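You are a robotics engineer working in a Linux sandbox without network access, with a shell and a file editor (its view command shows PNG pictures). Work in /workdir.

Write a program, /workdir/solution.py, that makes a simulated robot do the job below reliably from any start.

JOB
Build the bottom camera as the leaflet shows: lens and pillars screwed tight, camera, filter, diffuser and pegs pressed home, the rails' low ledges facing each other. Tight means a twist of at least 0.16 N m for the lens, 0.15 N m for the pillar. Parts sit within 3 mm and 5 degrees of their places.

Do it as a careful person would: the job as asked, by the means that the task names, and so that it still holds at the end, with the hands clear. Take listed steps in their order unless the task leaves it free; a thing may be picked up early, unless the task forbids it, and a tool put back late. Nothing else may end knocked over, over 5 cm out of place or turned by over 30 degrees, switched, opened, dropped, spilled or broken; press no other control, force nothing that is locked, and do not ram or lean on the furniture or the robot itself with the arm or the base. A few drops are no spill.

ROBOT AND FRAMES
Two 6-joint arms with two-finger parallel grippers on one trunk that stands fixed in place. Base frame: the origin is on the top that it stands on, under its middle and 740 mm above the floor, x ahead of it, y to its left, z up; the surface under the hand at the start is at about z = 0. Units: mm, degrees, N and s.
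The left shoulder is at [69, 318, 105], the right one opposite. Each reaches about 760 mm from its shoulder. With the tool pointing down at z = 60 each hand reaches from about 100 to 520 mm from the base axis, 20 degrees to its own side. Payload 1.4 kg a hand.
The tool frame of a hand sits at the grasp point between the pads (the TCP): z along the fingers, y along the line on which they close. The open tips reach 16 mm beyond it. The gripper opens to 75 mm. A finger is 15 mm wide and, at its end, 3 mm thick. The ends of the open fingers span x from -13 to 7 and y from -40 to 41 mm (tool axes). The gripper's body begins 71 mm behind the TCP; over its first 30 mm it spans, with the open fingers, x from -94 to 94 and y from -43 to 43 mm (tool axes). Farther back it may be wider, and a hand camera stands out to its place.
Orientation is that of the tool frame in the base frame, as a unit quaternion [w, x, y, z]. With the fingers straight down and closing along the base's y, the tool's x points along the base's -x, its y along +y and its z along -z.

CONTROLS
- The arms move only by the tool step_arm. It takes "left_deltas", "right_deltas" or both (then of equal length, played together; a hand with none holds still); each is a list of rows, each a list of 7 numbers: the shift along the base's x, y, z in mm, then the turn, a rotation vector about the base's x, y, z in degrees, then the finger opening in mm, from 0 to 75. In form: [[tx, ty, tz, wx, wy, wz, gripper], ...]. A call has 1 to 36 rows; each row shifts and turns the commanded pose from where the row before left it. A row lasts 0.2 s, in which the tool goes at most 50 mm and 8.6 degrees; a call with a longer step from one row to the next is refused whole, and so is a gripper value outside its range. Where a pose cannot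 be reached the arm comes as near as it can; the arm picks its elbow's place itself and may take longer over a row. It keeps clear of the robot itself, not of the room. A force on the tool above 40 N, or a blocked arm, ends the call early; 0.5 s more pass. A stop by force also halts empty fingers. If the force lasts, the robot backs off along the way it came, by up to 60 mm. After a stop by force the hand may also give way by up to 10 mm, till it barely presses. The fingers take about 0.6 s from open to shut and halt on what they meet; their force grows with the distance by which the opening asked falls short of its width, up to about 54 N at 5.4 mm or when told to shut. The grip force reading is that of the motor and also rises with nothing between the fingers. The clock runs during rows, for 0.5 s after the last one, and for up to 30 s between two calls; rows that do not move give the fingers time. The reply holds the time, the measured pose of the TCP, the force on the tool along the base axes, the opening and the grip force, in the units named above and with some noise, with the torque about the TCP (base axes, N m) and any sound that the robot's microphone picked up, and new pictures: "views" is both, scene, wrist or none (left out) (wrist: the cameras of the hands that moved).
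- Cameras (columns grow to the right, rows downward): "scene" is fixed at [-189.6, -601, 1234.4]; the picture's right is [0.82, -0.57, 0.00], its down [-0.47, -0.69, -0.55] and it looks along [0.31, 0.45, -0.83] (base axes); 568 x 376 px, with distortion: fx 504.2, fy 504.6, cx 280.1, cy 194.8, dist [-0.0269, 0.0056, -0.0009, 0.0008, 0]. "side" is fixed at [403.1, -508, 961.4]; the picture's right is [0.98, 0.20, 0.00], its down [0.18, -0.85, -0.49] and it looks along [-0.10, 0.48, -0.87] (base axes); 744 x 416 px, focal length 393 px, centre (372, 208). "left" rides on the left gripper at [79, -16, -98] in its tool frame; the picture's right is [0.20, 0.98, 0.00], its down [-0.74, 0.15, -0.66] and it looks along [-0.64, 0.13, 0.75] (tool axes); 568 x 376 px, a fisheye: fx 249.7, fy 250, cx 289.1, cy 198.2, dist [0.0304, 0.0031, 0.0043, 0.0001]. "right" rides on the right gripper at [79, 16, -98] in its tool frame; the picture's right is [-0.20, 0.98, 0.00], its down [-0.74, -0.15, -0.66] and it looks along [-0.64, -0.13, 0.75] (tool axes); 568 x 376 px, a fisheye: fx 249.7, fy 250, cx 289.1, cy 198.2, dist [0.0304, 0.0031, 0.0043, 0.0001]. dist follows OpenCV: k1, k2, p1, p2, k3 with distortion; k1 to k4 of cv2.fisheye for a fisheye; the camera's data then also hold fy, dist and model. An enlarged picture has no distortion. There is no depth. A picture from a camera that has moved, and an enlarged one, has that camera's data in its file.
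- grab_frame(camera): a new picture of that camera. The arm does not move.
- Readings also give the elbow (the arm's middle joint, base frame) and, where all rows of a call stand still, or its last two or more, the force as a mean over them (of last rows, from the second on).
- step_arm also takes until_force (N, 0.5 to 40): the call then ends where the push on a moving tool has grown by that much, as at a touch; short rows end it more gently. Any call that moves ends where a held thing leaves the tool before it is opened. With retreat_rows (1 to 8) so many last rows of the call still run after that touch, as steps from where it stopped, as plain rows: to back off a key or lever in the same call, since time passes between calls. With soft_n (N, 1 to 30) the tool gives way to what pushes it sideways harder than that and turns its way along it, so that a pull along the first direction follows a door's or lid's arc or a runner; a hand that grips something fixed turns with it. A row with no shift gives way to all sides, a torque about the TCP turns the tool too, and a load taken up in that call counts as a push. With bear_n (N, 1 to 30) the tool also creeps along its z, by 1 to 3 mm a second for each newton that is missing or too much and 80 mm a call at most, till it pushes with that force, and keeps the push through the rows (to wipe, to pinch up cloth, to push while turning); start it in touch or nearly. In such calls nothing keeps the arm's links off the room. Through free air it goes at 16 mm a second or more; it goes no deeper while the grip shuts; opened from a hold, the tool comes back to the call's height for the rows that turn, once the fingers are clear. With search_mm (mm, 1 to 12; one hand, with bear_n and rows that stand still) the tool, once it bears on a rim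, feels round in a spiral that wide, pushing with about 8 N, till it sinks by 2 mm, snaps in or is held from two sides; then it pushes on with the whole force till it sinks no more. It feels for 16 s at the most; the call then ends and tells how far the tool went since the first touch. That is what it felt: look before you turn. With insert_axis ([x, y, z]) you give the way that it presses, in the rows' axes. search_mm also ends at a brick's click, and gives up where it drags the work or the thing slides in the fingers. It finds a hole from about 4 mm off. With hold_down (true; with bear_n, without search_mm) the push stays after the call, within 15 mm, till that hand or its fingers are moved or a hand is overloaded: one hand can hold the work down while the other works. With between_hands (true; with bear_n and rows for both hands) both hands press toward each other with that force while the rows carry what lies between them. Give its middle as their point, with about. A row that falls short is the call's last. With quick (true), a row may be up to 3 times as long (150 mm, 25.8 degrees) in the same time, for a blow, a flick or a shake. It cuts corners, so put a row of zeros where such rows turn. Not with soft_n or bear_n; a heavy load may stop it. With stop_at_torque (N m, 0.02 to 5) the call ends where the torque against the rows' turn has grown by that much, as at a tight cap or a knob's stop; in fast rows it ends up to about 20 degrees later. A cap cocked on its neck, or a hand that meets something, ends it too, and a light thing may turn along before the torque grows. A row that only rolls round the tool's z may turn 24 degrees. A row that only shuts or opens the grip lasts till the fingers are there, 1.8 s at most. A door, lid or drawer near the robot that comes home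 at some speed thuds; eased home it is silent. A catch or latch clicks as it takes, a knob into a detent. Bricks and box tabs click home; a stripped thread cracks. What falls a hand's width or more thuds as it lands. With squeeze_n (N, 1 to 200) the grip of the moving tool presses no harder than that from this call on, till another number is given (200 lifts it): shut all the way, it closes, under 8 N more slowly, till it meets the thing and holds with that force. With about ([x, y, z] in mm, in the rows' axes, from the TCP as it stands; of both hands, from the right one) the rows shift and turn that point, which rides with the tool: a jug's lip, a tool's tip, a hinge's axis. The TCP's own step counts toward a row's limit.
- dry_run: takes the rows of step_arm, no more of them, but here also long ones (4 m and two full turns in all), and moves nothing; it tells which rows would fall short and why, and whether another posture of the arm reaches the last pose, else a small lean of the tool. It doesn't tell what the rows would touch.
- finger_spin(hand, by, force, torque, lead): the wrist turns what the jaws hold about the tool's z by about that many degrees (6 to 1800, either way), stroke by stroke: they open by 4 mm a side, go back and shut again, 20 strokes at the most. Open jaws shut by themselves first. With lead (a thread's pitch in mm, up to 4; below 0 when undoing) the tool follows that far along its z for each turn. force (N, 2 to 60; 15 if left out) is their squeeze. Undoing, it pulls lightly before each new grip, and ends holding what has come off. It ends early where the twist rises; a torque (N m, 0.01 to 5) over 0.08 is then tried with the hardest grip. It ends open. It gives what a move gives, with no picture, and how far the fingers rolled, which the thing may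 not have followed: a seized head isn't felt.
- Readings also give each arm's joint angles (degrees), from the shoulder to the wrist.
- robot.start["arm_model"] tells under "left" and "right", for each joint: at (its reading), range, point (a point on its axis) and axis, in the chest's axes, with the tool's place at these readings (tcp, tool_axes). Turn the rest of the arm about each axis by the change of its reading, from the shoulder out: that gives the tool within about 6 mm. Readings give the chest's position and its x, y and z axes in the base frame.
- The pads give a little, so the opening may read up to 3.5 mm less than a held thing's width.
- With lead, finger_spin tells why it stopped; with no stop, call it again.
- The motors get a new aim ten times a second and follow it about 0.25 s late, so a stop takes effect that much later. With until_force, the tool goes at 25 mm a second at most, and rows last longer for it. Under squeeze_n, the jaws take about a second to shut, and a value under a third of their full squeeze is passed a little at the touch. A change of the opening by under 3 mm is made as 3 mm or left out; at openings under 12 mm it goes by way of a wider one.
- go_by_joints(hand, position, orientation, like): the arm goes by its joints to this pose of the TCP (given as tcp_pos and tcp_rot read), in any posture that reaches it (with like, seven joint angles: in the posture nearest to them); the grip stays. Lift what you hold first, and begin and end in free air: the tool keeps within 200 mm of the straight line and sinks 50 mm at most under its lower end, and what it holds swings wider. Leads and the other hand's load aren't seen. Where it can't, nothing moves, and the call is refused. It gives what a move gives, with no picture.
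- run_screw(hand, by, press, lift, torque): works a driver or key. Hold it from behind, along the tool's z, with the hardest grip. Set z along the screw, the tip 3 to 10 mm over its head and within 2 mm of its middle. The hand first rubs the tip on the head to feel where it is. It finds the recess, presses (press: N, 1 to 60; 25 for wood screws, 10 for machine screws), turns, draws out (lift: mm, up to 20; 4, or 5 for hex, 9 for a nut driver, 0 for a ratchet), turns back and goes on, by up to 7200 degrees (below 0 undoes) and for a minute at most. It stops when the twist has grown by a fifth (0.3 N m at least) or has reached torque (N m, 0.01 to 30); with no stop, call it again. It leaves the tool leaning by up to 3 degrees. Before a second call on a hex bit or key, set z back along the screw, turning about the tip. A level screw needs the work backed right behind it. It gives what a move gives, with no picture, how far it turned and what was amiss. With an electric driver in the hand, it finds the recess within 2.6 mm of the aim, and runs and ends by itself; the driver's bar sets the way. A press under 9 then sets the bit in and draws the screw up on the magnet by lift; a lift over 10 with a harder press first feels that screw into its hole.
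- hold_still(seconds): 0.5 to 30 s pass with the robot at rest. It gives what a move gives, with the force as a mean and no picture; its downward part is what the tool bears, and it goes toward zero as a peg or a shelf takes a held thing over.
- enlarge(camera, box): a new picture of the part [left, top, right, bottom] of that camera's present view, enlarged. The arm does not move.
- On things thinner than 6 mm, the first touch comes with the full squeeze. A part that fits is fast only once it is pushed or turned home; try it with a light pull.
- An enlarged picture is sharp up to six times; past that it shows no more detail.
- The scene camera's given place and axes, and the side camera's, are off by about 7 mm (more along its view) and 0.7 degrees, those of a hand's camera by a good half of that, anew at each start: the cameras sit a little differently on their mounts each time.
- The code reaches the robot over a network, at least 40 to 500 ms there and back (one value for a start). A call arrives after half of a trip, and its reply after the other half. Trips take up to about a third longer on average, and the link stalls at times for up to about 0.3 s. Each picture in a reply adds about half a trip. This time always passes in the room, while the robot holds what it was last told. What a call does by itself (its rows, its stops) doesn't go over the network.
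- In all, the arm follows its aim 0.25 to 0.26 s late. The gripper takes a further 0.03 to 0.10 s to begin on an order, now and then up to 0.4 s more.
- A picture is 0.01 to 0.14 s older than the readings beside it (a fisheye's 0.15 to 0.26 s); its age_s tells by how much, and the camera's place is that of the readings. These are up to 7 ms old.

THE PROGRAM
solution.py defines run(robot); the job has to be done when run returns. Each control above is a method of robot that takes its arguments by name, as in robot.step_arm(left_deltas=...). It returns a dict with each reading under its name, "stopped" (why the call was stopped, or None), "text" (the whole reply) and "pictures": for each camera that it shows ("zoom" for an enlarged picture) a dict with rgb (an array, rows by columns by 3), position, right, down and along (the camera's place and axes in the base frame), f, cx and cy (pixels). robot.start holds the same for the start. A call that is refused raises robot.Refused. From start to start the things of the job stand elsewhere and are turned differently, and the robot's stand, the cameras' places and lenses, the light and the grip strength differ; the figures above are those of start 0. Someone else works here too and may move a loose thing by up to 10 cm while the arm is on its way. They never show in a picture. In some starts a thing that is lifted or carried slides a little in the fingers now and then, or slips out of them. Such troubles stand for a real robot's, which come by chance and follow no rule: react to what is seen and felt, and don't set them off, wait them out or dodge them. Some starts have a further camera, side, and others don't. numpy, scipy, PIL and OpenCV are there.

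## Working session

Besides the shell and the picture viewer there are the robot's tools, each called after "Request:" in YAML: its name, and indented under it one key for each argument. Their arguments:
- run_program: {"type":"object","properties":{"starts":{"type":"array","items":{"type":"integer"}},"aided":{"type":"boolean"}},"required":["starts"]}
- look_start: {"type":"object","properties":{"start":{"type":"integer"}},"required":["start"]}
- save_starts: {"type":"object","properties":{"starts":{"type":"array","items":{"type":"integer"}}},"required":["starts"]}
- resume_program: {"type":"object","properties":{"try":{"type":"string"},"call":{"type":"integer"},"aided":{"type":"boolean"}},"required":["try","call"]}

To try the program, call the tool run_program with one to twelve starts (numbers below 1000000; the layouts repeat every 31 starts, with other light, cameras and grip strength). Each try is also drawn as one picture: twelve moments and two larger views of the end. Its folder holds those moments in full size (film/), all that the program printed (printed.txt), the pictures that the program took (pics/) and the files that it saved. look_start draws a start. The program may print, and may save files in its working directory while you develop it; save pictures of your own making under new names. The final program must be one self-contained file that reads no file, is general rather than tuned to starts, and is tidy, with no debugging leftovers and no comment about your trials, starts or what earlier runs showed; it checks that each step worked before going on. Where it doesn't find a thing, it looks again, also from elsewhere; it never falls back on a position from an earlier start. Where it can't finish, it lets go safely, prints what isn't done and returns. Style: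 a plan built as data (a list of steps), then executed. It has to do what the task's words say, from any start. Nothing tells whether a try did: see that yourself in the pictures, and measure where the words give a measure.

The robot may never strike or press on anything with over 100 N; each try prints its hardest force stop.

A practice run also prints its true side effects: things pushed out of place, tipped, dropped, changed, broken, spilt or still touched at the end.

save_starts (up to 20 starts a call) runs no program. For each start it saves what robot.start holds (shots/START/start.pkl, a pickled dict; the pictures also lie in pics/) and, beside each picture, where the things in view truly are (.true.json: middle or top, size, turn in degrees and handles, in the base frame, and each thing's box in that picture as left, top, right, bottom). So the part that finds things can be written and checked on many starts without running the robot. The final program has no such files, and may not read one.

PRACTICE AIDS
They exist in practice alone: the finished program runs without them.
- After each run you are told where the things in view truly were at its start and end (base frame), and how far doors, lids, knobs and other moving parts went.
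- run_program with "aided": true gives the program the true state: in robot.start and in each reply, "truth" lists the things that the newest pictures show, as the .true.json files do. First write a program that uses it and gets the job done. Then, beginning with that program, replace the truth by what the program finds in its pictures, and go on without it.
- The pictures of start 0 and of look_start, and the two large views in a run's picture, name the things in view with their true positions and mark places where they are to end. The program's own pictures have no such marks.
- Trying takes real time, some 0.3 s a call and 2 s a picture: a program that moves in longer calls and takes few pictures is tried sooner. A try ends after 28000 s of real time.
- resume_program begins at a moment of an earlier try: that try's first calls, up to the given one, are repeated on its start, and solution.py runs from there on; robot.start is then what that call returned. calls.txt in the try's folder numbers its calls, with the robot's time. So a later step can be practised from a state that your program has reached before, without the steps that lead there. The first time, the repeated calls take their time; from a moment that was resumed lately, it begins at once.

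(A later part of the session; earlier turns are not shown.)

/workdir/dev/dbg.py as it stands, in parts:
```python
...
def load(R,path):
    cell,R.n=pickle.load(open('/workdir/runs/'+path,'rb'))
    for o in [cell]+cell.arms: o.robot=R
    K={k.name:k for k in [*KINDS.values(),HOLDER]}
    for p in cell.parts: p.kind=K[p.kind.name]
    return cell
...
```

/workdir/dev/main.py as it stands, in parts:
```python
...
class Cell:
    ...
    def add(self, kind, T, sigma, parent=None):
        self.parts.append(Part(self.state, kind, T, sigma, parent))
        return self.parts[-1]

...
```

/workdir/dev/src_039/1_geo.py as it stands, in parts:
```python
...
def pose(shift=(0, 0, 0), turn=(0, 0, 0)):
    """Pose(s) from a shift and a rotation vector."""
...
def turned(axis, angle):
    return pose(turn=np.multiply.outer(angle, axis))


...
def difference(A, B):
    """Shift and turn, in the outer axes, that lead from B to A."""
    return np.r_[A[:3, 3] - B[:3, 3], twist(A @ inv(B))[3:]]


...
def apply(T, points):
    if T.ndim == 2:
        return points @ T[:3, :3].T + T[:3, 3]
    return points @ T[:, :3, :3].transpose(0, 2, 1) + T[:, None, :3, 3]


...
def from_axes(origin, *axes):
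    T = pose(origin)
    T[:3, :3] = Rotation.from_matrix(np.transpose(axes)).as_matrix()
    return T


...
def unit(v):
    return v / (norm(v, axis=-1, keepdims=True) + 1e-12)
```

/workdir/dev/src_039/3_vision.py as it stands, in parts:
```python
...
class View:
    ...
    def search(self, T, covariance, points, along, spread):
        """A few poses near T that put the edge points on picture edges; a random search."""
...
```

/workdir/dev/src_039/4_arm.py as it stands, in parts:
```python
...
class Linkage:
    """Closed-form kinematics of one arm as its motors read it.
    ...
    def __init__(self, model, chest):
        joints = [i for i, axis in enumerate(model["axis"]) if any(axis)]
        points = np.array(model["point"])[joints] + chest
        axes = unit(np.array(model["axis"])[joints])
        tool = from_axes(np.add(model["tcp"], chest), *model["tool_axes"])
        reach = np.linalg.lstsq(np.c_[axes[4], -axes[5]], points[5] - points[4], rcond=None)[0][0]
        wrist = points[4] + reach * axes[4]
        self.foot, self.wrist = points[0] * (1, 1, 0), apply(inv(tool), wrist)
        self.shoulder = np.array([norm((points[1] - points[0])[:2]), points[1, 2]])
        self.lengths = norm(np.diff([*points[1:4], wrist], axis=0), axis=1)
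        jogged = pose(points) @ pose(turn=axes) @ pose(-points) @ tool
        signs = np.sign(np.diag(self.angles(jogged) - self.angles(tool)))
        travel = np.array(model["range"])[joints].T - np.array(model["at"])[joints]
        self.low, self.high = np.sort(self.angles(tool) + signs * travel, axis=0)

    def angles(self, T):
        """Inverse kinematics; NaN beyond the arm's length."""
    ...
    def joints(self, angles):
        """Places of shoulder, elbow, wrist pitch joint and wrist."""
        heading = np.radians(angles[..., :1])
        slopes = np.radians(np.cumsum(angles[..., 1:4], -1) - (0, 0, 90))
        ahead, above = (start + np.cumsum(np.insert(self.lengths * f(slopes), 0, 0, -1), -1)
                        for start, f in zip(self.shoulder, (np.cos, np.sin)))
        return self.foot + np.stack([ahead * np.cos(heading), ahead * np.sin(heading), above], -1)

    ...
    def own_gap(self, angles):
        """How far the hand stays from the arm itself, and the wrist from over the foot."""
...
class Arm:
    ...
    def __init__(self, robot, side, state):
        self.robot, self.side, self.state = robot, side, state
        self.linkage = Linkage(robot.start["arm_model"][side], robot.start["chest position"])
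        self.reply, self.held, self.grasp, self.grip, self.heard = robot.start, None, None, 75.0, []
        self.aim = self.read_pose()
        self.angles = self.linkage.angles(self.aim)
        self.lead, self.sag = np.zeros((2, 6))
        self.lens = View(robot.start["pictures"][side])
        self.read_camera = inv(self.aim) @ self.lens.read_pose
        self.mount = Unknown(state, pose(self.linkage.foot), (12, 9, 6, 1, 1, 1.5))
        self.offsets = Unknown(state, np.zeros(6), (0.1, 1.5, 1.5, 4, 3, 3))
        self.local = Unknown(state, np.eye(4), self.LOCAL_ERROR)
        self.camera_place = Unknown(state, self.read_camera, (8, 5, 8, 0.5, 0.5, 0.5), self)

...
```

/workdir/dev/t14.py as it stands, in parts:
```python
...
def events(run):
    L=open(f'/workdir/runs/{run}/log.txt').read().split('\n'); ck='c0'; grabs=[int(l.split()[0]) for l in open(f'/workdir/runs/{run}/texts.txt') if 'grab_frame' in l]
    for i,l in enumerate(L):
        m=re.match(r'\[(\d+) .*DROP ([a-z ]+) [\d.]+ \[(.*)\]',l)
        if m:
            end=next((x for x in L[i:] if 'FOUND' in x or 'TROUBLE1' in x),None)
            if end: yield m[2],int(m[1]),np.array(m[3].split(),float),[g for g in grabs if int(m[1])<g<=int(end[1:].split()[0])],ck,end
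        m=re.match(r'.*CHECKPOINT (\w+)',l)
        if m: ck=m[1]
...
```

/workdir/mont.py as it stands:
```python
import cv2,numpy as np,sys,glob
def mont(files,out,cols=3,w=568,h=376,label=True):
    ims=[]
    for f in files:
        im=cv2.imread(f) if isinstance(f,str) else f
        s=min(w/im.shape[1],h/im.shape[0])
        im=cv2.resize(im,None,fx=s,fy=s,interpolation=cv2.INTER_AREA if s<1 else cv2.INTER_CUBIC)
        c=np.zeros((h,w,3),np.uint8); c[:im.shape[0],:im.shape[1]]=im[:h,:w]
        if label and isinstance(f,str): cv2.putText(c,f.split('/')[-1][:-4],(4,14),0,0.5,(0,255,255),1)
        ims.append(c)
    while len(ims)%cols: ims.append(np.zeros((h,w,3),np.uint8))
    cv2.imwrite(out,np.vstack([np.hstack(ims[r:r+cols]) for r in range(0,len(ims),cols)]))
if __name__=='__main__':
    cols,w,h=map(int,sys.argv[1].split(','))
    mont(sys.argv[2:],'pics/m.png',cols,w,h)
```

```bash
cd /workdir; sed -n 1840,1870p runs/039_start40/log.txt | cut -c1-200; ls runs/039_start40/ov | tail -12; python mont.py 3,520,520 $(ls runs/039_start40/ov/* | tail -9 | head -6)
```

```text
[1127 2678] ROUTE plate [('right', 25, array([ 236., -213.,   94.,   -0.,    0.,   -2.]))] 1.0
[1130 2690]      obs plate OK  q0.71 v1.0 s5 [ 0.93 -1.75  0.03  0.09  0.1  -0.03] 0.06s
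[1130 2690]      obs diffuser OK  q0.81 v0.5 s0 [ 0.01  0.17 -0.37 -0.03  0.14 -0.05] 0.06s
[1130 2690]      obs ring light OK  q0.84 v0.7 s11 [-0.4   1.33 -2.38  0.29 -0.16 -0.12] 0.05s
[1130 2690]       miss [-4.58  4.8  12.36 -0.07  0.53 -0.3 ] sag [0. 0. 0. 0. 0. 0.]
[1132 2692]      obs plate OK  q0.69 v0.9 s2 [ 0.43 -0.34  0.23 -0.35  0.1  -0.05] 0.06s
[1132 2692]      obs diffuser OK  q0.82 v0.4 s0 [ 0.    0.15 -0.16 -0.15  0.07 -0.01] 0.05s
[1132 2692]      obs ring light OK  q0.80 v0.6 s1 [ 0.04  0.16 -0.28 -0.08 -0.06 -0.02] 0.05s
[1132 2692]       miss [ 0.97  0.86 -0.2   0.06  0.28 -0.06] sag [-0.42  0.13 -0.1   0.14  0.24 -0.35]
[1132 2692]       miss [-1.5   3.24 30.5   0.06  0.28 -0.06] sag [-0.42  0.13 -0.1   0.14  0.24 -0.35]
[1134 2696]      obs plate OK  q0.59 v0.9 s1 [ 0.04 -0.26 -0.15 -0.36 -0.08 -0.04] 0.06s
[1134 2696]      obs diffuser OK  q0.95 v0.3 s0 [ 0.03  0.05 -0.13 -0.1   0.05 -0.01] 0.05s
[1134 2696]      obs ring light OK  q1.00 v0.2 s0 [-0.17 -0.2  -0.31 -0.01  0.02 -0.06] 0.04s
[1134 2696]       miss [ 1.18  0.04 -0.59  0.6  -0.27  0.18] sag [-0.29  0.19 -0.06  0.07 -0.06 -0.16]
[1137 2700]      obs plate OK  q0.60 v0.9 s1 [-0.38 -0.    0.02 -0.44  0.23 -0.08] 0.78s
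[1137 2700]      obs diffuser OK  q0.78 v0.6 s4 [ 0.76 -0.49  1.21 -0.08 -0.03 -0.18] 0.06s
[1137 2700]      obs ring light OK  q0.87 v0.3 s1 [ 0.24  0.15 -0.81  0.01  0.04 -0.01] 0.05s
[1143 2724]      obs base OK  q0.68 v0.5 s3 [-1.26  0.37 -0.96  0.12  0.27 -0.49] 0.07s
[1143 2724]      obs pillar OK  q0.68 v1.0 s2 [-0.02 -0.13 -0.92 -0.2   0.03 -0.02] 0.06s
[1143 2724]      obs pillar OK  q0.67 v1.0 s2 [-0.32 -0.35 -0.26 -0.17  0.01  0.03] 0.06s
[1143 2724]      obs rail BAD q0.56 v0.3 s0 [ 0.19 -0.22 -0.25  0.05  0.11 -0.19] 0.05s
[1143 2724]      obs pillar OK  q0.61 v0.7 s3 [-0.16 -0.   -0.54 -0.34 -0.16 -0.07] 0.05s
[1147 2739]      obs base OK  q0.75 v0.5 s1 [ 0.19  0.03 -0.64  0.23  0.07 -0.12] 0.78s
[1147 2739]      obs pillar OK  q0.76 v1.0 s1 [ 0.02 -0.16 -0.39 -0.01 -0.21  0.05] 0.06s
[1147 2739]      obs pillar OK  q0.87 v0.5 s0 [ 0.09 -0.01 -0.12 -0.03  0.11  0.02] 0.05s
[1147 2739]      obs pillar OK  q0.79 v0.3 s1 [ 0.19  0.01 -0.2   0.02 -0.21  0.02] 0.06s
[1147 2739]      obs lens OK  q0.74 v0.5 s1 [-0.07  0.28  0.08 -0.07 -0.01 -0.01] 0.06s
[1148 2739] TROUBLE the base was not where it had been
[1152 2745] ROUTE plate [('right', 25, array([ 236., -213.,   94.,   -0.,    0.,   -2.]))] 2.1
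[1153 2750]    TEXT step_arm right hand out of reach, approached as far as the arm can: row 16 (row 16: the arm would meet the other arm; short by 13.0 mm and 3.0 degrees)
[1153 2750] TROUBLE the arm was stopped: out of reach
1108.jpg
1110.jpg
1118.jpg
1120.jpg
1127.jpg
1130.jpg
1132.jpg
1134.jpg
1137.jpg
1140.jpg
1143.jpg
1147.jpg
```

View /workdir/pics/m.png

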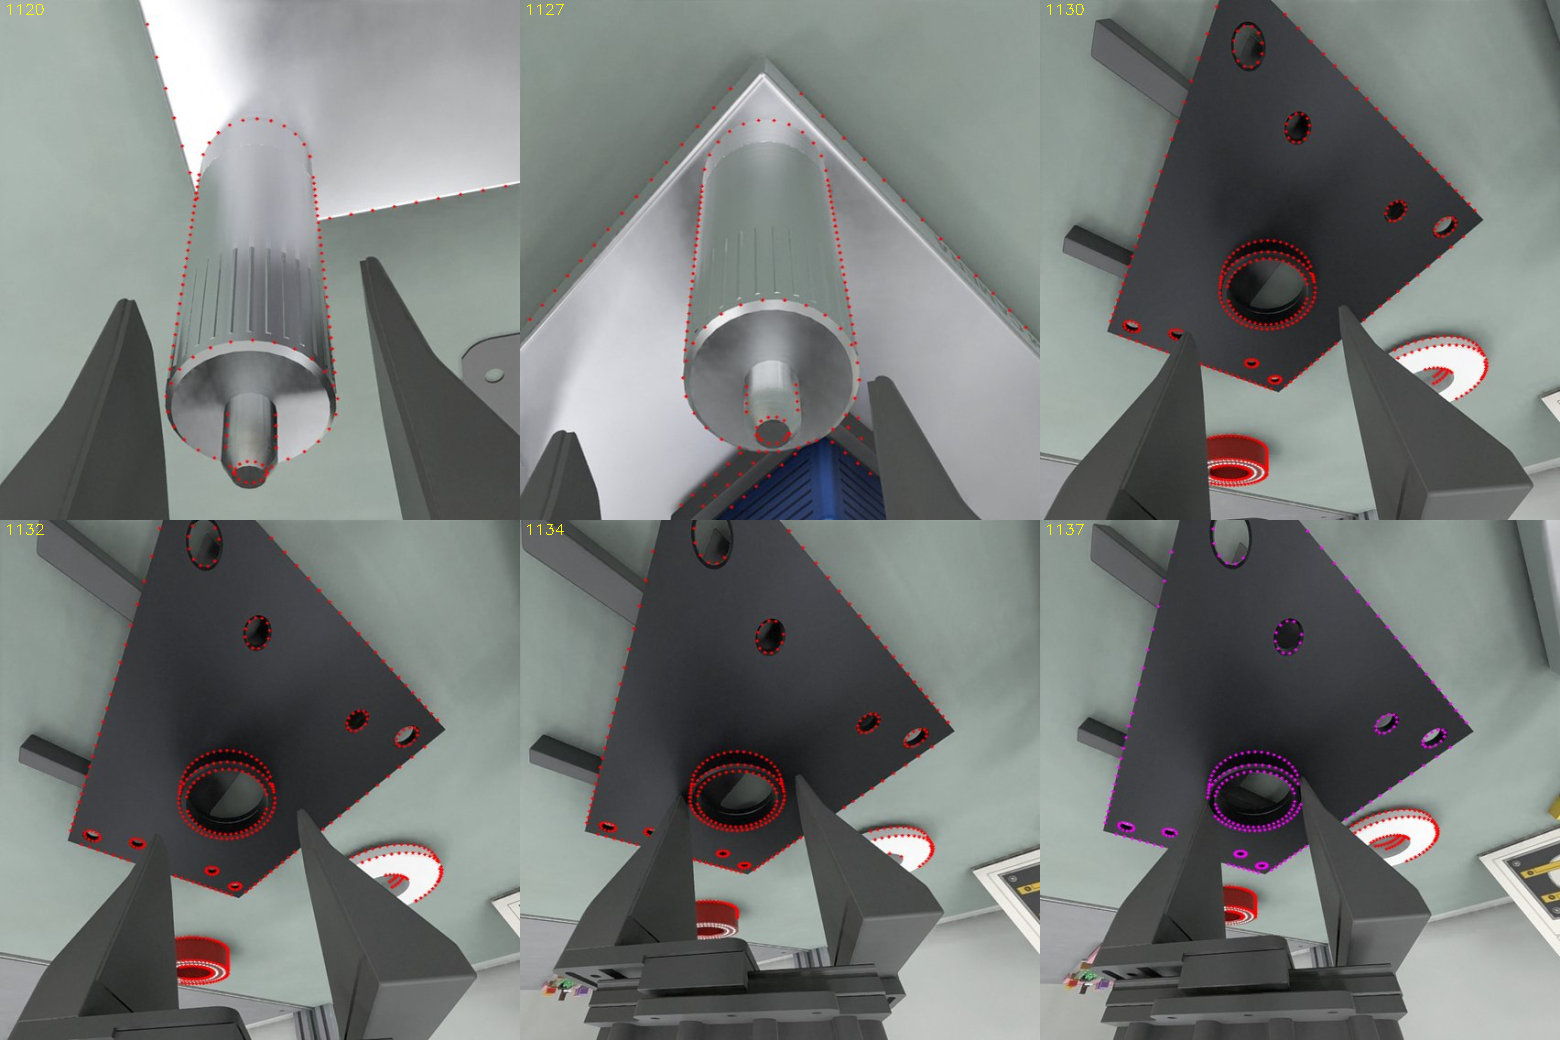

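```bash
cd /workdir; grep -E "^(60[5-9]|61[0-5]) " runs/039_start34/texts.txt | grep -v enlarge | cut -c1-420; echo; grep -h "out of reach" runs/039_*/texts.txt | sed -E 's/^[0-9]+ //' | cut -c1-330 | awk 'NR<=40'
```

```text
605 step_arm {'left_deltas': (9, [-0.2, -0.3, -18.0, -0.8, 0.4, 0.8])} [] ('l', [76.9, -6.1, 0.0, 146.7, -24.5, 104.2, 8.9], [0.0, 0.6, 1.2], [0.1, 0.01, -0.01], 25.1)
607 step_arm {'left_deltas': (14, [0.0, -1.9, 3.8, -0.3, 0.1, -0.1])} [] ('l', [76.9, -6.1, 0.0, 145.6, -23.2, 103.9, 9.1], [0.9, -0.3, 1.8], [0.09, 0.0, -0.06], 25.1)
609 step_arm {'left_deltas': (10, [-2.8, 13.4, -28.7, 5.1, 0.1, -0.8])} [] ('l', [77.1, -5.5, 0.0, 147.2, -25.9, 104.4, 9.0], [-1.0, 2.5, 7.8], [0.16, 0.1, 0.03], 25.1)
610 step_arm {'left_deltas': (3, [0.0, 0.0, 0.0, 0.0, 0.0, -0.0]), 'squeeze_n': 200} ["left hand out of reach, approached as far as the arm can: row 1 (row 1: the arm can't take that pose from this posture; short by 0.0 mm and 4.0 degrees)"] ('l', [77.0, -5.6, 0.0, 147.2, -26.0, 104.4, 8.9], [0.2, -0.2, 0.5], [-0.01, 0.04, 0.04], 39.1)
611 step_arm {'left_deltas': (10, [-13.8, 27.1, 26.4, 0.4, 0.4, 0.4])} [] ('l', [79.1, -15.8, 0.0, 152.2, -20.8, 106.3, 10.0], [0.7, -3.3, -0.1], [-0.03, 0.01, -0.06], 39.1)
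613 step_arm {'left_deltas': (3, [0.0, 0.0, 0.0, -0.0, 0.0, -0.0]), 'squeeze_n': 200} [] ('l', [79.1, -15.8, 0.0, 152.2, -20.7, 106.3, 10.0], [2.0, -2.1, -1.1], [-0.06, -0.03, -0.08], 39.1)
614 step_arm {'left_deltas': (26, [16.1, -35.8, 22.1, 21.6, 65.8, 76.3])} [] ('l', [65.5, 22.8, 0.0, 82.6, 72.1, 90.8, 94.5], [-1.4, 4.3, -2.4], [-0.04, -0.05, -0.03], 39.1)
615 go_by_joints {'hand': 'left', 'position': [183.30000000000004, -70.90000000000015, 101.00000000000011], 'orientation': [0.010999290568636938, -0.24998387655992615, 0.9679375700400337, -0.02199858113727356]} [] ('l', [65.4, 22.7, 0.0, 82.6, 72.0, 90.9, 94.5], [0.0, 0.0, 0.2], [0.0, 0.01, 0.0], 39.1)

step_arm {'right_deltas': (11, [12.6, 5.1, -25.1, -0.1, 0.1, 0.1])} ["right hand out of reach, approached as far as the arm can: row 6 (row 6: the arm would meet the robot's body; short by 5.0 mm and 1.0 degrees)"] ('r', [79.9, 49.5, 0.0, 54.5, 52.2, 128.8, 55.5], [-1.6, -8.9, -1.3], [0.04, 0.06, 0.03], 46.6)
step_arm {'right_deltas': (2, [-4.0, -6.9, -7.7, -1.5, 1.9, 0.8])} ["right hand out of reach, approached as far as the arm can: row 2 (row 2: the arm would meet the robot's body; short by 5.0 mm and 1.0 degrees)"] ('r', [79.8, 49.5, 0.0, 54.4, 52.9, 128.8, 55.7], [-0.9, -7.9, -1.4], [0.0, -0.01, 0.02], 46.6)
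step_arm {'right_deltas': (2, [-4.0, -6.7, -7.6, -1.4, 1.9, 0.7])} ["right hand out of reach, approached as far as the arm can: row 1 (row 1: the arm would meet the robot's body; short by 5.0 mm and 1.0 degrees)"] ('r', [79.8, 49.6, 0.0, 54.4, 52.9, 128.8, 55.8], [-1.6, -8.4, -1.2], [0.02, -0.02, 0.02], 46.6)
step_arm {'right_deltas': (2, [-4.0, -6.7, -7.6, -1.4, 1.9, 0.7])} ["right hand out of reach, approached as far as the arm can: row 1 (row 1: the arm would meet the robot's body; short by 5.0 mm and 1.0 degrees)"] ('r', [79.8, 49.6, 0.0, 54.4, 52.9, 128.8, 55.8], [-1.4, -7.8, -1.4], [0.01, -0.03, 0.05], 46.6)
step_arm {'right_deltas': (11, [12.3, 8.3, -24.1, 0.0, 0.1, -0.2])} ["right hand out of reach, approached as far as the arm can: row 4 (row 4: the arm would meet the robot's body; short by 4.0 mm and 1.0 degrees)"] ('r', [78.8, 34.5, 0.0, 84.7, 22.0, 124.1, 56.2], [-0.9, -6.4, -0.7], [0.01, 0.03, 0.08], 46.6)
step_arm {'right_deltas': (11, [11.7, 9.0, -22.9, 0.1, -0.0, 0.0])} ["right hand out of reach, approached as far as the arm can: row 5 (row 5: the arm would meet the robot's body; short by 5.0 mm and 1.0 degrees)"] ('r', [78.7, 34.3, 0.0, 85.1, 21.4, 124.3, 56.0], [0.2, -6.1, -0.8], [0.04, 0.05, 0.09], 46.6)
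step_arm {'right_deltas': (3, [0.0, 0.0, 0.0, -0.0, -0.0, -0.0]), 'squeeze_n': 200} ["right hand out of reach, approached as far as the arm can: row 1 (row 1: the arm can't take that pose from this posture; short by 0.0 mm and 3.0 degrees)"] ('r', [58.8, -19.9, 0.0, 157.1, -20.7, 102.9, 7.1], [0.9, 0.3, 0.3], [0.01, -0.04, 0.01]
step_arm {'right_deltas': (3, [0.0, 0.0, 0.0, -0.0, -0.0, 0.0]), 'squeeze_n': 200} ["right hand out of reach, approached as far as the arm can: row 1 (row 1: the arm can't take that pose from this posture; short by 0.0 mm and 4.0 degrees)"] ('r', [21.7, -18.5, 0.0, 110.5, 73.5, 94.3, -71.7], [0.0, 0.0, 0.0], [0.01, -0.02, 0.0], 
step_arm {'left_deltas': (3, [0.0, 0.0, 0.0, -0.0, -0.0, -0.0]), 'squeeze_n': 200} ["left hand out of reach, approached as far as the arm can: row 1 (row 1: the arm can't take that pose from this posture; short by 0.0 mm and 4.0 degrees)"] ('l', [-34.5, -22.6, 0.0, 158.3, -21.8, 89.7, 0.2], [0.0, -0.7, -0.5], [0.0, -0.03, -0.02]
step_arm {'left_deltas': (3, [0.0, 0.0, 0.0, 0.0, -0.0, -0.0]), 'squeeze_n': 200} ["left hand out of reach, approached as far as the arm can: row 1 (row 1: the arm can't take that pose from this posture; short by 0.0 mm and 4.0 degrees)"] ('l', [71.2, 47.7, 0.0, 55.8, 44.4, 93.9, 6.3], [0.3, -1.5, -0.7], [0.0, 0.0, -0.04], 56.6)
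step_arm {'right_deltas': (8, [-22.1, -9.8, -15.7, -2.5, 5.5, 0.1])} ["right hand out of reach, approached as far as the arm can: row 6 (row 6: the arm would meet the robot's body; short by 4.0 mm and 1.0 degrees)"] ('r', [22.9, -19.0, 0.0, 139.0, 40.8, 89.4, -2.3], [2.1, 1.4, 9.6], [-0.12, 0.37, -0.03], 43.7)
step_arm {'left_deltas': (3, [0.0, 0.0, 0.0, -0.0, 0.0, -0.0]), 'squeeze_n': 200} ["left hand out of reach, approached as far as the arm can: row 1 (row 1: the arm can't take that pose from this posture; short by 0.0 mm and 3.0 degrees)"] ('l', [62.0, -12.5, 0.0, 122.3, 67.6, 90.8, -108.3], [-0.6, -1.0, 0.2], [0.01, 0.01, 0.01],
step_arm {'left_deltas': (3, [0.0, 0.0, 0.0, 0.0, 0.0, -0.0]), 'squeeze_n': 200} ["left hand out of reach, approached as far as the arm can: row 1 (row 1: the arm can't take that pose from this posture; short by 0.0 mm and 4.0 degrees)"] ('l', [77.0, -5.6, 0.0, 147.2, -26.0, 104.4, 8.9], [0.2, -0.2, 0.5], [-0.01, 0.04, 0.04], 39
step_arm {'left_deltas': (3, [0.0, 0.0, 0.0, -0.0, -0.0, -0.0]), 'squeeze_n': 200} ["left hand out of reach, approached as far as the arm can: row 1 (row 1: the arm can't take that pose from this posture; short by 0.0 mm and 4.0 degrees)"] ('l', [17.8, -27.0, 0.0, 154.8, -4.3, 93.0, 3.4], [0.1, -0.7, -0.9], [-0.01, -0.04, -0.01]
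step_arm {'left_deltas': (3, [0.0, 0.0, 0.0, 0.0, -0.0, 0.0]), 'squeeze_n': 200} ["left hand out of reach, approached as far as the arm can: row 1 (row 1: the arm can't take that pose from this posture; short by 0.0 mm and 3.0 degrees)"] ('l', [-44.6, -23.9, 0.0, 153.0, -4.8, 86.1, -2.9], [-0.2, 0.1, -0.1], [-0.01, 0.05, -0.04],
step_arm {'right_deltas': (31, [4.6, 674.3, -34.2, 3.4, 11.4, 100.9])} ['right hand out of reach, approached as far as the arm can: row 27 (row 27: the arm would meet the other arm; short by 36.0 mm and 4.0 degrees)'] ('r', [57.5, 28.0, 0.0, 60.5, 72.1, 98.6, 25.8], [-3.5, -6.3, -6.9], [0.06, 0.01, 0.08], 49.0)
step_arm {'right_deltas': (11, [-87.2, 64.4, -26.6, 0.4, -0.3, 10.6])} ['right hand out of reach, approached as far as the arm can: row 1 (row 1: the arm would meet the other arm; short by 25.0 mm and 6.0 degrees)'] ('r', [57.6, 30.4, 0.0, 54.2, 76.9, 100.2, 26.2], [0.0, -1.8, -3.1], [-0.01, -0.07, 0.0], 49.0)
step_arm {'right_deltas': (4, [0.3, 2.5, 18.8, 0.3, -0.9, -0.3])} ['right hand out of reach, approached as far as the arm can: row 1 (row 1: the arm would meet the other arm; short by 12.0 mm and 1.0 degrees)'] ('r', [57.6, 30.4, 0.0, 54.2, 76.9, 100.2, 26.2], [-0.9, -0.9, -3.1], [0.06, -0.03, 0.0], 49.0)
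step_arm {'right_deltas': (18, [35.4, 347.7, -30.4, 18.6, 21.4, 103.3])} ['right hand out of reach, approached as far as the arm can: row 16 (row 16: the arm would meet the other arm; short by 13.0 mm and 3.0 degrees)'] ('r', [21.4, -14.0, 0.0, 113.5, 75.7, 93.0, -15.7], [3.7, -12.1, -9.1], [0.2, 0.5, -0.51], 49.3)
```

```bash
cd /workdir; awk '/STEP 4 /,/STEP 5 /' runs/039_start12/log.txt | grep -vE "obs " | cut -c1-170 | tail -62; grep -c RENEW runs/039_*/log.txt; grep -c go_by_joints runs/039_*/texts.txt
```

```text
[493 1438]       miss [ 3.19 -0.72 -0.22 -0.25 -0.89 -0.1 ] sag [ 0.03  0.01  0.17 -0.2   0.47  0.63]
[495 1442]       miss [-0.24  0.38  2.33  0.1  -0.05  0.06] sag [-0.02 -0.11  0.05 -0.    0.42  0.71]
[500 1456]       miss [-1.81 -0.73 12.29 -0.45  0.95  0.62] sag [0. 0. 0. 0. 0. 0.]
[502 1460]       miss [-0.35 -0.04 -2.18 -0.39  0.54  0.15] sag [-0.39  0.42  0.   -0.08  0.32  0.35]
[509 1477]       miss [-0.17 -0.18  8.87  0.25  0.43  0.88] sag [0. 0. 0. 0. 0. 0.]
[511 1480]       miss [-1.04  1.11 -4.76  0.27  0.47  0.57] sag [-0.16  0.26  0.5  -0.38 -0.1   0.32]
[511 1480]       miss [-1.05  1.12 26.24  0.27  0.47  0.57] sag [-0.16  0.26  0.5  -0.38 -0.1   0.32]
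[513 1485]       miss [-0.44 -1.46 -0.38  0.18  0.12  0.26] sag [-0.05  0.36  0.42 -0.34 -0.18  0.56]
[519 1496]       miss [-4.74 -0.07  9.13 -0.34  0.71  1.12] sag [0. 0. 0. 0. 0. 0.]
[521 1502]       miss [ 1.28  2.04  0.98  0.23 -0.39  0.78] sag [-0.27 -0.07 -0.21 -0.15  0.06  0.42]
[523 1506]       miss [-1.91 -0.72 -2.88 -0.17  0.12 -0.01] sag [-0.39 -0.12  0.21 -0.39  0.08  0.38]
[525 1510]       miss [ 0.24 -1.51 -0.12  0.24  0.27 -0.2 ] sag [-0.15 -0.19  0.32 -0.36 -0.17  0.68]
[527 1514]       miss [ 0.77  1.52  0.89  0.35 -0.32 -0.27] sag [-0.21 -0.28  0.26 -0.39 -0.16  0.53]
[529 1519]       miss [ 0.57  0.82  0.92  0.18 -0.24 -0.1 ] sag [-0.23 -0.39  0.27 -0.42 -0.18  0.46]
[529 1519]    REL hover [ 0.92  0.07 18.92 -0.09 -0.29 -0.1 ] pillar [257, -110, 79] yaw -140 tilt 0 z [33, 126]
[532 1524]    REL down [-0.22 -1.22  4.89 -0.07 -0.35 -0.42] pillar [256, -112, 66] yaw -140 tilt 0 z [19, 112]
[534 1529]    ARC right 0 32
[536 1534]       miss [-1.38 -1.54 -1.39 -0.16  0.44  0.01] sag [-0.23 -0.39  0.27 -0.42 -0.18  0.46]
[538 1539]       miss [-0.87 -0.08 -1.86 -0.33  0.28  0.07] sag [-0.16 -0.34  0.46 -0.48 -0.2   0.61]
[538 1539]     1440 pillar [256, -112, 66] yaw -140 tilt 0 z [19, 112] base [190, -51, 13] yaw 175 tilt 0 z [0, 26]
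[540 1551]    STROKE 31 0.1 [2.8 0.4 1.7] ['pop', 'snap']
[544 1561]       miss [-0.29  1.06 -0.49 -0.15 -0.04  0.34] sag [-0.16 -0.34  0.46 -0.48 -0.2   0.61]
[544 1561]     1207.5 pillar [256, -112, 65] yaw -13 tilt 0 z [18, 111] base [190, -51, 13] yaw 175 tilt 0 z [0, 26]
[546 1573]    STROKE 31 0.08 [ 3.3 -0.1  3.1] ['pop', 'snap']
[550 1584]       miss [ 1.24  0.8  -1.06  0.1  -0.1   0.1 ] sag [-0.16 -0.34  0.46 -0.48 -0.2   0.61]
[552 1588]       miss [ 0.02 -0.02 -1.86 -0.13  0.16  0.22] sag [-0.05 -0.38  0.67 -0.63 -0.21  0.93]
[552 1588]     975.0 pillar [256, -112, 64] yaw 116 tilt 0 z [18, 111] base [190, -51, 13] yaw 175 tilt 0 z [0, 26]
[554 1600]    STROKE 31 0.07 [1.5 0.8 1.2] ['pop', 'snap']
[558 1610]       miss [ 0.88  0.89 -0.64 -0.16  0.06  0.2 ] sag [-0.05 -0.38  0.67 -0.63 -0.21  0.93]
[558 1610]     742.5 pillar [256, -112, 63] yaw -116 tilt 0 z [17, 110] base [190, -51, 13] yaw 175 tilt 0 z [0, 26]
[560 1621]    STROKE 31 0.07 [3.  1.8 4.4] ['pop', 'snap']
[564 1632]       miss [ 1.4   1.09 -2.6  -0.07  0.12  0.28] sag [-0.05 -0.38  0.67 -0.63 -0.21  0.93]
[566 1636]       miss [-0.31  0.79 -0.17 -0.27  0.27  0.25] sag [-0.02 -0.12  0.52 -0.48 -0.18  1.15]
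[566 1636]     510.0 pillar [256, -112, 63] yaw 10 tilt 0 z [16, 109] base [190, -51, 13] yaw 175 tilt 0 z [0, 26]
[568 1648]    STROKE 31 0.06 [ 3.3 -0.8  3. ] ['pop', 'snap']
[572 1658]       miss [-0.76 -2.95 -1.46 -0.79  0.61  0.33] sag [-0.02 -0.12  0.52 -0.48 -0.18  1.15]
[574 1662]       miss [ 0.49 -0.69 -1.36  0.11 -0.2   0.12] sag [ 0.12 -0.27  0.82 -0.67 -0.04  1.48]
[574 1662]     277.5 pillar [256, -112, 62] yaw 139 tilt 0 z [15, 108] base [190, -51, 13] yaw 175 tilt 0 z [0, 26]
[576 1674]    STROKE 31 0.08 [2.  0.1 1.7] ['pop', 'snap']
[580 1685]       miss [-1.59 -1.59 -1.04 -0.59  0.6  -0.06] sag [ 0.12 -0.27  0.82 -0.67 -0.04  1.48]
[582 1689]       miss [-0.56  1.68 -0.96  0.33  0.25 -0.13] sag [ 0.14 -0.27  0.94 -0.84 -0.16  1.51]
[584 1694]       miss [-0.05  0.76 -0.03 -0.09  0.24 -0.02] sag [ 0.24 -0.16  0.86 -0.75 -0.19  1.69]
[584 1694]     45.0 pillar [256, -112, 61] yaw -92 tilt 0 z [14, 107] base [190, -51, 13] yaw 175 tilt 0 z [0, 26]
[586 1701]    STROKE 8 0.17 [-2.3 -2.9  0.2] ['pop', 'snap']
[590 1706]       miss [ 1.42  4.42  0.    0.32 -0.38 -0.04] sag [ 0.24 -0.16  0.86 -0.75 -0.19  1.69]
[592 1710]       miss [ 0.63  1.06 -1.94 -0.07 -0.08 -0.12] sag [ 0.09 -0.1   1.02 -0.95 -0.14  1.54]
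[592 1710]     -15.0 pillar [256, -112, 61] yaw -140 tilt 0 z [14, 107] base [190, -51, 13] yaw 175 tilt 0 z [0, 26]
[594 1717]    STROKE 8 0.21 [2.6 2.  5.6] ['pop', 'snap']
[598 1723]       miss [-1.16  0.02 -0.8  -0.98  0.4   0.04] sag [ 0.09 -0.1   1.02 -0.95 -0.14  1.54]
[598 1723]     -75.0 pillar [256, -112, 61] yaw -140 tilt 0 z [14, 107] base [190, -51, 13] yaw 175 tilt 0 z [0, 26]
[600 1730]    STROKE 8 0.21 [3.2 2.2 7. ] ['pop', 'snap']
[604 1736]       miss [-0.66  0.51  0.24 -0.65  0.42  0.12] sag [ 0.09 -0.1   1.02 -0.95 -0.14  1.54]
[604 1736]     -135.0 pillar [256, -112, 61] yaw -140 tilt 0 z [14, 107] base [190, -51, 13] yaw 175 tilt 0 z [0, 26]
[606 1742]    STROKE 8 0.29 [ 2.2 -0.1  5.4] ['pop', 'snap']
[610 1748]       miss [-1.55 -0.41 -0.8  -0.85  0.52  0.34] sag [ 0.09 -0.1   1.02 -0.95 -0.14  1.54]
[612 1752]       miss [-0.68  3.72  1.21  0.39 -0.12  0.04] sag [-0.13 -0.1   0.93 -1.06 -0.12  1.39]
[614 1757]       miss [-0.01  0.58 -0.82 -0.04 -0.09  0.07] sag [-0.19 -0.12  1.05 -1.17 -0.06  1.39]
[614 1757]     -195.0 pillar [256, -112, 61] yaw -140 tilt 0 z [14, 107] base [190, -51, 13] yaw 175 tilt 0 z [0, 26]
[616 1764]    STROKE 8 0.36 [2.5 1.9 5.6] ['pop', 'snap']
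[621 1771]    REL END [ 0.59 -0.8   0.38  0.19 -0.23 60.  ] pillar [256, -112, 61] yaw -140 tilt 0 z [14, 107]
[621 1771] CHECKPOINT c5
[621 1771] STEP 5 pillar cpu 486 MB 117
runs/039_start0/log.txt:0
runs/039_start10/log.txt:3
runs/039_start12/log.txt:3
runs/039_start13/log.txt:0
runs/039_start14/log.txt:0
runs/039_start15/log.txt:2
runs/039_start33/log.txt:0
runs/039_start34/log.txt:4
runs/039_start37/log.txt:4
runs/039_start4/log.txt:1
runs/039_start40/log.txt:1
runs/039_start8/log.txt:0
runs/039_start0/texts.txt:9
runs/039_start10/texts.txt:16
runs/039_start12/texts.txt:5
runs/039_start13/texts.txt:16
runs/039_start14/texts.txt:18
runs/039_start15/texts.txt:10
runs/039_start33/texts.txt:2
runs/039_start34/texts.txt:20
runs/039_start37/texts.txt:23
runs/039_start4/texts.txt:17
runs/039_start40/texts.txt:7
runs/039_start8/texts.txt:16
```

```bash
cd /workdir/dev; cat > t16.py <<'E'
from dbg import *
import ast
run=sys.argv[1]; a,b=map(int,sys.argv[2:4])
cell,n=pickle.load(open(f'/workdir/runs/{run}/c0.pkl','rb'))
st=pickle.load(open('/workdir/shots/3/start.pkl','rb'))
def ang(arm,j):
    m=st['arm_model'][arm.side]; T=from_axes(np.add(m['tcp'],st['chest position']),*m['tool_axes'])
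    for i in range(6,-1,-1):
        if any(m['axis'][i]):
            p=np.add(m['point'][i],st['chest position']); T=pose(p)@turned(unit(np.array(m['axis'][i])),j[i]-m['at'][i])@pose(-p)@T
    return T
prev={}
for l in open(f'/workdir/runs/{run}/texts.txt'):
    n=int(l.split()[0])
    if not a<=n<=b or "('" not in l[-140:]: continue
    t=ast.literal_eval(l[l.rindex("('"):]); arm=cell.arms[t[0]=='r']; T=ang(arm,t[1])
    m=re.search(r"deltas': \((\d+), (\[.*?\])",l)
    print(n,l.split()[1],m and m.group(1),m and m.group(2),'moved',difference(T,prev[arm]).round(1) if arm in prev else '',t[2],t[3],t[4],'OOR' if 'out of' in l else '')
    prev[arm]=T
E
python t16.py 039_start34 605 616; python t16.py 039_start34 328 336;  python t16.py 039_start12 538 548
```

```text
605 step_arm 9 [-0.2, -0.3, -18.0, -0.8, 0.4, 0.8] moved  [0.0, 0.6, 1.2] [0.1, 0.01, -0.01] 25.1 
607 step_arm 14 [0.0, -1.9, 3.8, -0.3, 0.1, -0.1] moved [-0.4 -2.7  3.2  0.1  0.3 -0.2] [0.9, -0.3, 1.8] [0.09, 0.0, -0.06] 25.1 
609 step_arm 10 [-2.8, 13.4, -28.7, 5.1, 0.1, -0.8] moved [-0.3  2.  -5.6 -0.4 -0.4  0.2] [-1.0, 2.5, 7.8] [0.16, 0.1, 0.03] 25.1 
610 step_arm 3 [0.0, 0.0, 0.0, 0.0, 0.0, -0.0] moved [ 0.8 -0.   1.  -0.2 -0.1  0.1] [0.2, -0.2, 0.5] [-0.01, 0.04, 0.04] 39.1 OOR
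611 step_arm 10 [-13.8, 27.1, 26.4, 0.4, 0.4, 0.4] moved [-15.5  29.8  10.5  -0.3   0.1   0.1] [0.7, -3.3, -0.1] [-0.03, 0.01, -0.06] 39.1 
613 step_arm 3 [0.0, 0.0, 0.0, -0.0, 0.0, -0.0] moved [-0.   0.2 -0.3  0.1  0.   0. ] [2.0, -2.1, -1.1] [-0.06, -0.03, -0.08] 39.1 
614 step_arm 26 [16.1, -35.8, 22.1, 21.6, 65.8, 76.3] moved [ 17.6 -30.3  18.9  18.5  68.1  76.1] [-1.4, 4.3, -2.4] [-0.04, -0.05, -0.03] 39.1 
615 go_by_joints None None moved [ 1.1 -0.1  0.6 -0.1 -0.2  0.1] [0.0, 0.0, 0.2] [0.0, 0.01, 0.0] 39.1 
616 step_arm 3 [7.0, -5.2, 18.9, 0.7, 0.3, 0.6] moved [ 4.2 -4.3 21.2 -0.4 -0.2  0.2] [-1.7, 3.4, -1.4] [-0.04, -0.04, -0.01] 39.1 
329 step_arm 3 [0.0, 0.0, 0.0, 0.0, 0.0, 0.0] moved  [0.7, -0.5, 0.1] [-0.06, 0.0, 0.02] 33.4 
330 step_arm 36 [-14.5, 12.7, -12.7, 5.6, 6.3, -240.5] moved [ -3.9  -1.6  -0.4  -4.2   2.1 119.8] [-0.5, -3.2, 5.0] [-0.16, -0.06, 0.05] 33.4 
331 step_arm 1 [0.2, -1.2, -0.1, -0.7, -0.1, 0.2] moved [-0.3  0.5 -0.3 -0.3 -0.1 -0. ] [1.1, -3.4, 6.1] [0.14, 0.1, 0.08] 33.4 
332 step_arm 3 [0.0, 0.0, 0.0, -0.0, 0.0, -0.0] moved [ 1.  -1.   0.8 -0.1 -0.4 -0.1] [-0.6, -1.0, 0.2] [0.01, 0.01, 0.01] 47.1 OOR
333 step_arm 36 [-2.6, 8.1, -3.5, -5.6, 1.0, 240.0] moved [  -2.8   11.   -10.1    5.5   -2.7 -120.1] [2.4, -2.4, 1.9] [-0.08, 0.01, -0.04] 47.5 
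335 step_arm 8 [9.7, -7.2, 2.0, -0.7, -0.7, 0.3] moved [ 1.5  1.9 -0.9  0.8  0.2  1. ] [-0.5, 2.1, 0.1] [-0.03, 0.06, -0.06] 47.1 
336 go_by_joints None None moved [-0.1  0.6 -0.   0.1  0.1  0. ] [-0.8, 0.5, -0.4] [0.01, 0.0, 0.04] 47.1 
539 step_arm 3 [0.0, 0.0, 0.0, -0.0, 0.0, 0.0] moved  [0.3, -0.4, 3.7] [0.1, 0.14, 0.08] 25.2 
540 step_arm 35 [-8.8, -8.9, -0.1, -0.5, 1.6, -232.5] moved [ -2.1  -4.9  -0.8  -1.6  -1.2 128.1] [2.8, 0.4, 1.7] [0.19, -0.25, 0.1] 24.9 
541 step_arm 1 [2.0, 0.7, -2.4, -0.3, 0.1, 0.6] moved [ 0.4  0.3 -0.4  0.   0.  -0.1] [1.7, -0.3, 3.8] [0.13, -0.16, 0.03] 24.9 
542 step_arm 3 [0.0, 0.0, 0.0, 0.0, 0.0, -0.0] moved [-2.  -2.5 -1.2 -0.7  0.4 -0. ] [1.8, 0.1, 1.5] [0.09, 0.01, 0.03] 39.0 
543 step_arm 34 [7.0, 9.2, 9.0, 0.5, -7.9, 232.3] moved [   4.     7.     4.5    2.     0.8 -128.2] [1.6, 3.4, 1.9] [-0.04, -0.03, -0.06] 39.0 
545 step_arm 3 [0.0, 0.0, 0.0, 0.0, -0.0, 0.0] moved [ 0.1 -0.4 -0.5 -0.  -0.   0.4] [0.6, 2.1, 1.1] [-0.09, 0.0, 0.0] 25.2 
546 step_arm 35 [-8.6, -9.2, -7.0, -2.7, 1.9, -233.0] moved [ -2.1  -4.3  -1.4  -2.1  -2.  127.5] [3.3, -0.1, 3.1] [0.21, -0.2, 0.08] 24.9 
547 step_arm 1 [1.6, 0.1, -1.0, -0.1, -0.1, 0.4] moved [ 0.  0.  0. -0.  0.  0.] [1.6, 1.1, 4.1] [0.12, -0.1, 0.03] 24.9 
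548 step_arm 3 [0.0, 0.0, 0.0, -0.0, -0.0, 0.0] moved [-2.3 -2.7 -3.4 -0.7  0.4 -0. ] [0.5, 0.3, 1.0] [0.05, 0.01, 0.02] 39.0 
```

```bash
cd /workdir/dev; grep -l "robot's body" ../runs/*/texts.txt; cat > t17.py <<'E'
from dbg import *
import ast,glob
st=pickle.load(open('/workdir/shots/3/start.pkl','rb'))
cell,n=pickle.load(open(f'/workdir/runs/039_start10/c0.pkl','rb'))
def ang(arm,j):
    m=st['arm_model'][arm.side]; T=from_axes(np.add(m['tcp'],st['chest position']),*m['tool_axes'])
    for i in range(6,-1,-1):
        if any(m['axis'][i]):
            p=np.add(m['point'][i],st['chest position']); T=pose(p)@turned(unit(np.array(m['axis'][i])),j[i]-m['at'][i])@pose(-p)@T
    return T
for f in glob.glob('/workdir/runs/03*/texts.txt'):
  for l in open(f):
    if "robot's body" in l and "('" in l[-140:]:
        t=ast.literal_eval(l[l.rindex("('"):]); arm=cell.arms[t[0]=='r']; T=ang(arm,t[1]); a=arm.linkage.angles(T)
        H=apply(T,Linkage.HAND); J=arm.linkage.joints(a)
        print(f[14:27],l.split()[0],T[:3,3].round(),'z',T[:3,2].round(2),'own',arm.linkage.own_gap(a[None]).round(),'nearest hand pt',H[norm(H[:,:2],axis=1).argmin()].round(),'joints',J[1:].round().tolist())
E
python t17.py; grep -n "mast\|body" cal*.py e*.py t*.py | head
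```

```text
../runs/033_start1/texts.txt
../runs/039_start10/texts.txt
../runs/039_start13/texts.txt
033_start1/te 6 [165. 213. 108.] z [ 0.05 -0.02 -1.  ] own [-5.] nearest hand pt [141. 134. 227.] joints [[-77.0, 358.0, 308.0], [152.0, 261.0, 347.0], [156.0, 260.0, 274.0]]
033_start1/te 8 [167. 212. 109.] z [ 0.06 -0.02 -1.  ] own [-4.] nearest hand pt [141. 133. 228.] joints [[-77.0, 358.0, 308.0], [152.0, 261.0, 347.0], [157.0, 259.0, 274.0]]
039_start10/t 140 [230. 220.  58.] z [ 0.67  0.2  -0.71] own [141.] nearest hand pt [ 92. 160. 114.] joints [[99.0, -83.0, 276.0], [143.0, 166.0, 275.0], [148.0, 195.0, 208.0]]
039_start10/t 142 [230. 217.  58.] z [ 0.67  0.19 -0.72] own [141.] nearest hand pt [ 93. 158. 114.] joints [[99.0, -83.0, 276.0], [144.0, 165.0, 276.0], [149.0, 194.0, 208.0]]
039_start10/t 144 [230. 217.  57.] z [ 0.67  0.19 -0.72] own [141.] nearest hand pt [ 93. 159. 113.] joints [[99.0, -83.0, 276.0], [144.0, 166.0, 275.0], [149.0, 194.0, 207.0]]
039_start10/t 146 [230. 217.  57.] z [ 0.67  0.19 -0.72] own [141.] nearest hand pt [ 93. 159. 113.] joints [[99.0, -83.0, 276.0], [144.0, 166.0, 275.0], [149.0, 194.0, 207.0]]
039_start10/t 170 [227. 216.  59.] z [ 0.65  0.4  -0.65] own [126.] nearest hand pt [ 91. 141.  99.] joints [[93.0, -134.0, 322.0], [140.0, 105.0, 255.0], [149.0, 150.0, 198.0]]
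039_start10/t 193 [228. 216.  60.] z [ 0.65  0.4  -0.64] own [126.] nearest hand pt [ 93. 141.  99.] joints [[93.0, -135.0, 323.0], [141.0, 104.0, 255.0], [150.0, 149.0, 198.0]]
039_start13/t 441 [ 257. -217.   43.] z [ 0.3   0.14 -0.94] own [14.] nearest hand pt [ 222. -180.   99.] joints [[-1.0, -326.0, 355.0], [222.0, -231.0, 284.0], [245.0, -222.0, 214.0]]
e1.py:31:        body = apply(rest, self.shape.scatter()) - middle
e1.py:32:        around = body * (1 + (32, 32, 0) / np.ptp(body, axis=0))
e1.py:34:        return middle, body[:64] if self.marks is None else self.marks - middle, around[beside][:64]
e1.py:93:        body = apply(rest, kind.shape.scatter()) - middle
e1.py:94:        extent = np.ptp(body, axis=0)
e1.py:95:        around = body * (1 + (32, 32, 0) / extent)
e1.py:97:        inside = body[:64] if kind.marks is None else kind.marks - middle
t17.py:13:    if "robot's body" in l and "('" in l[-140:]:
t5.py:9:        elif "robot's body" in t:
t5.py:23:mastS=Shape().solid((-55,-55,0),(55,55,130),True).solid((-200,-40,130),(35,40,900))
```

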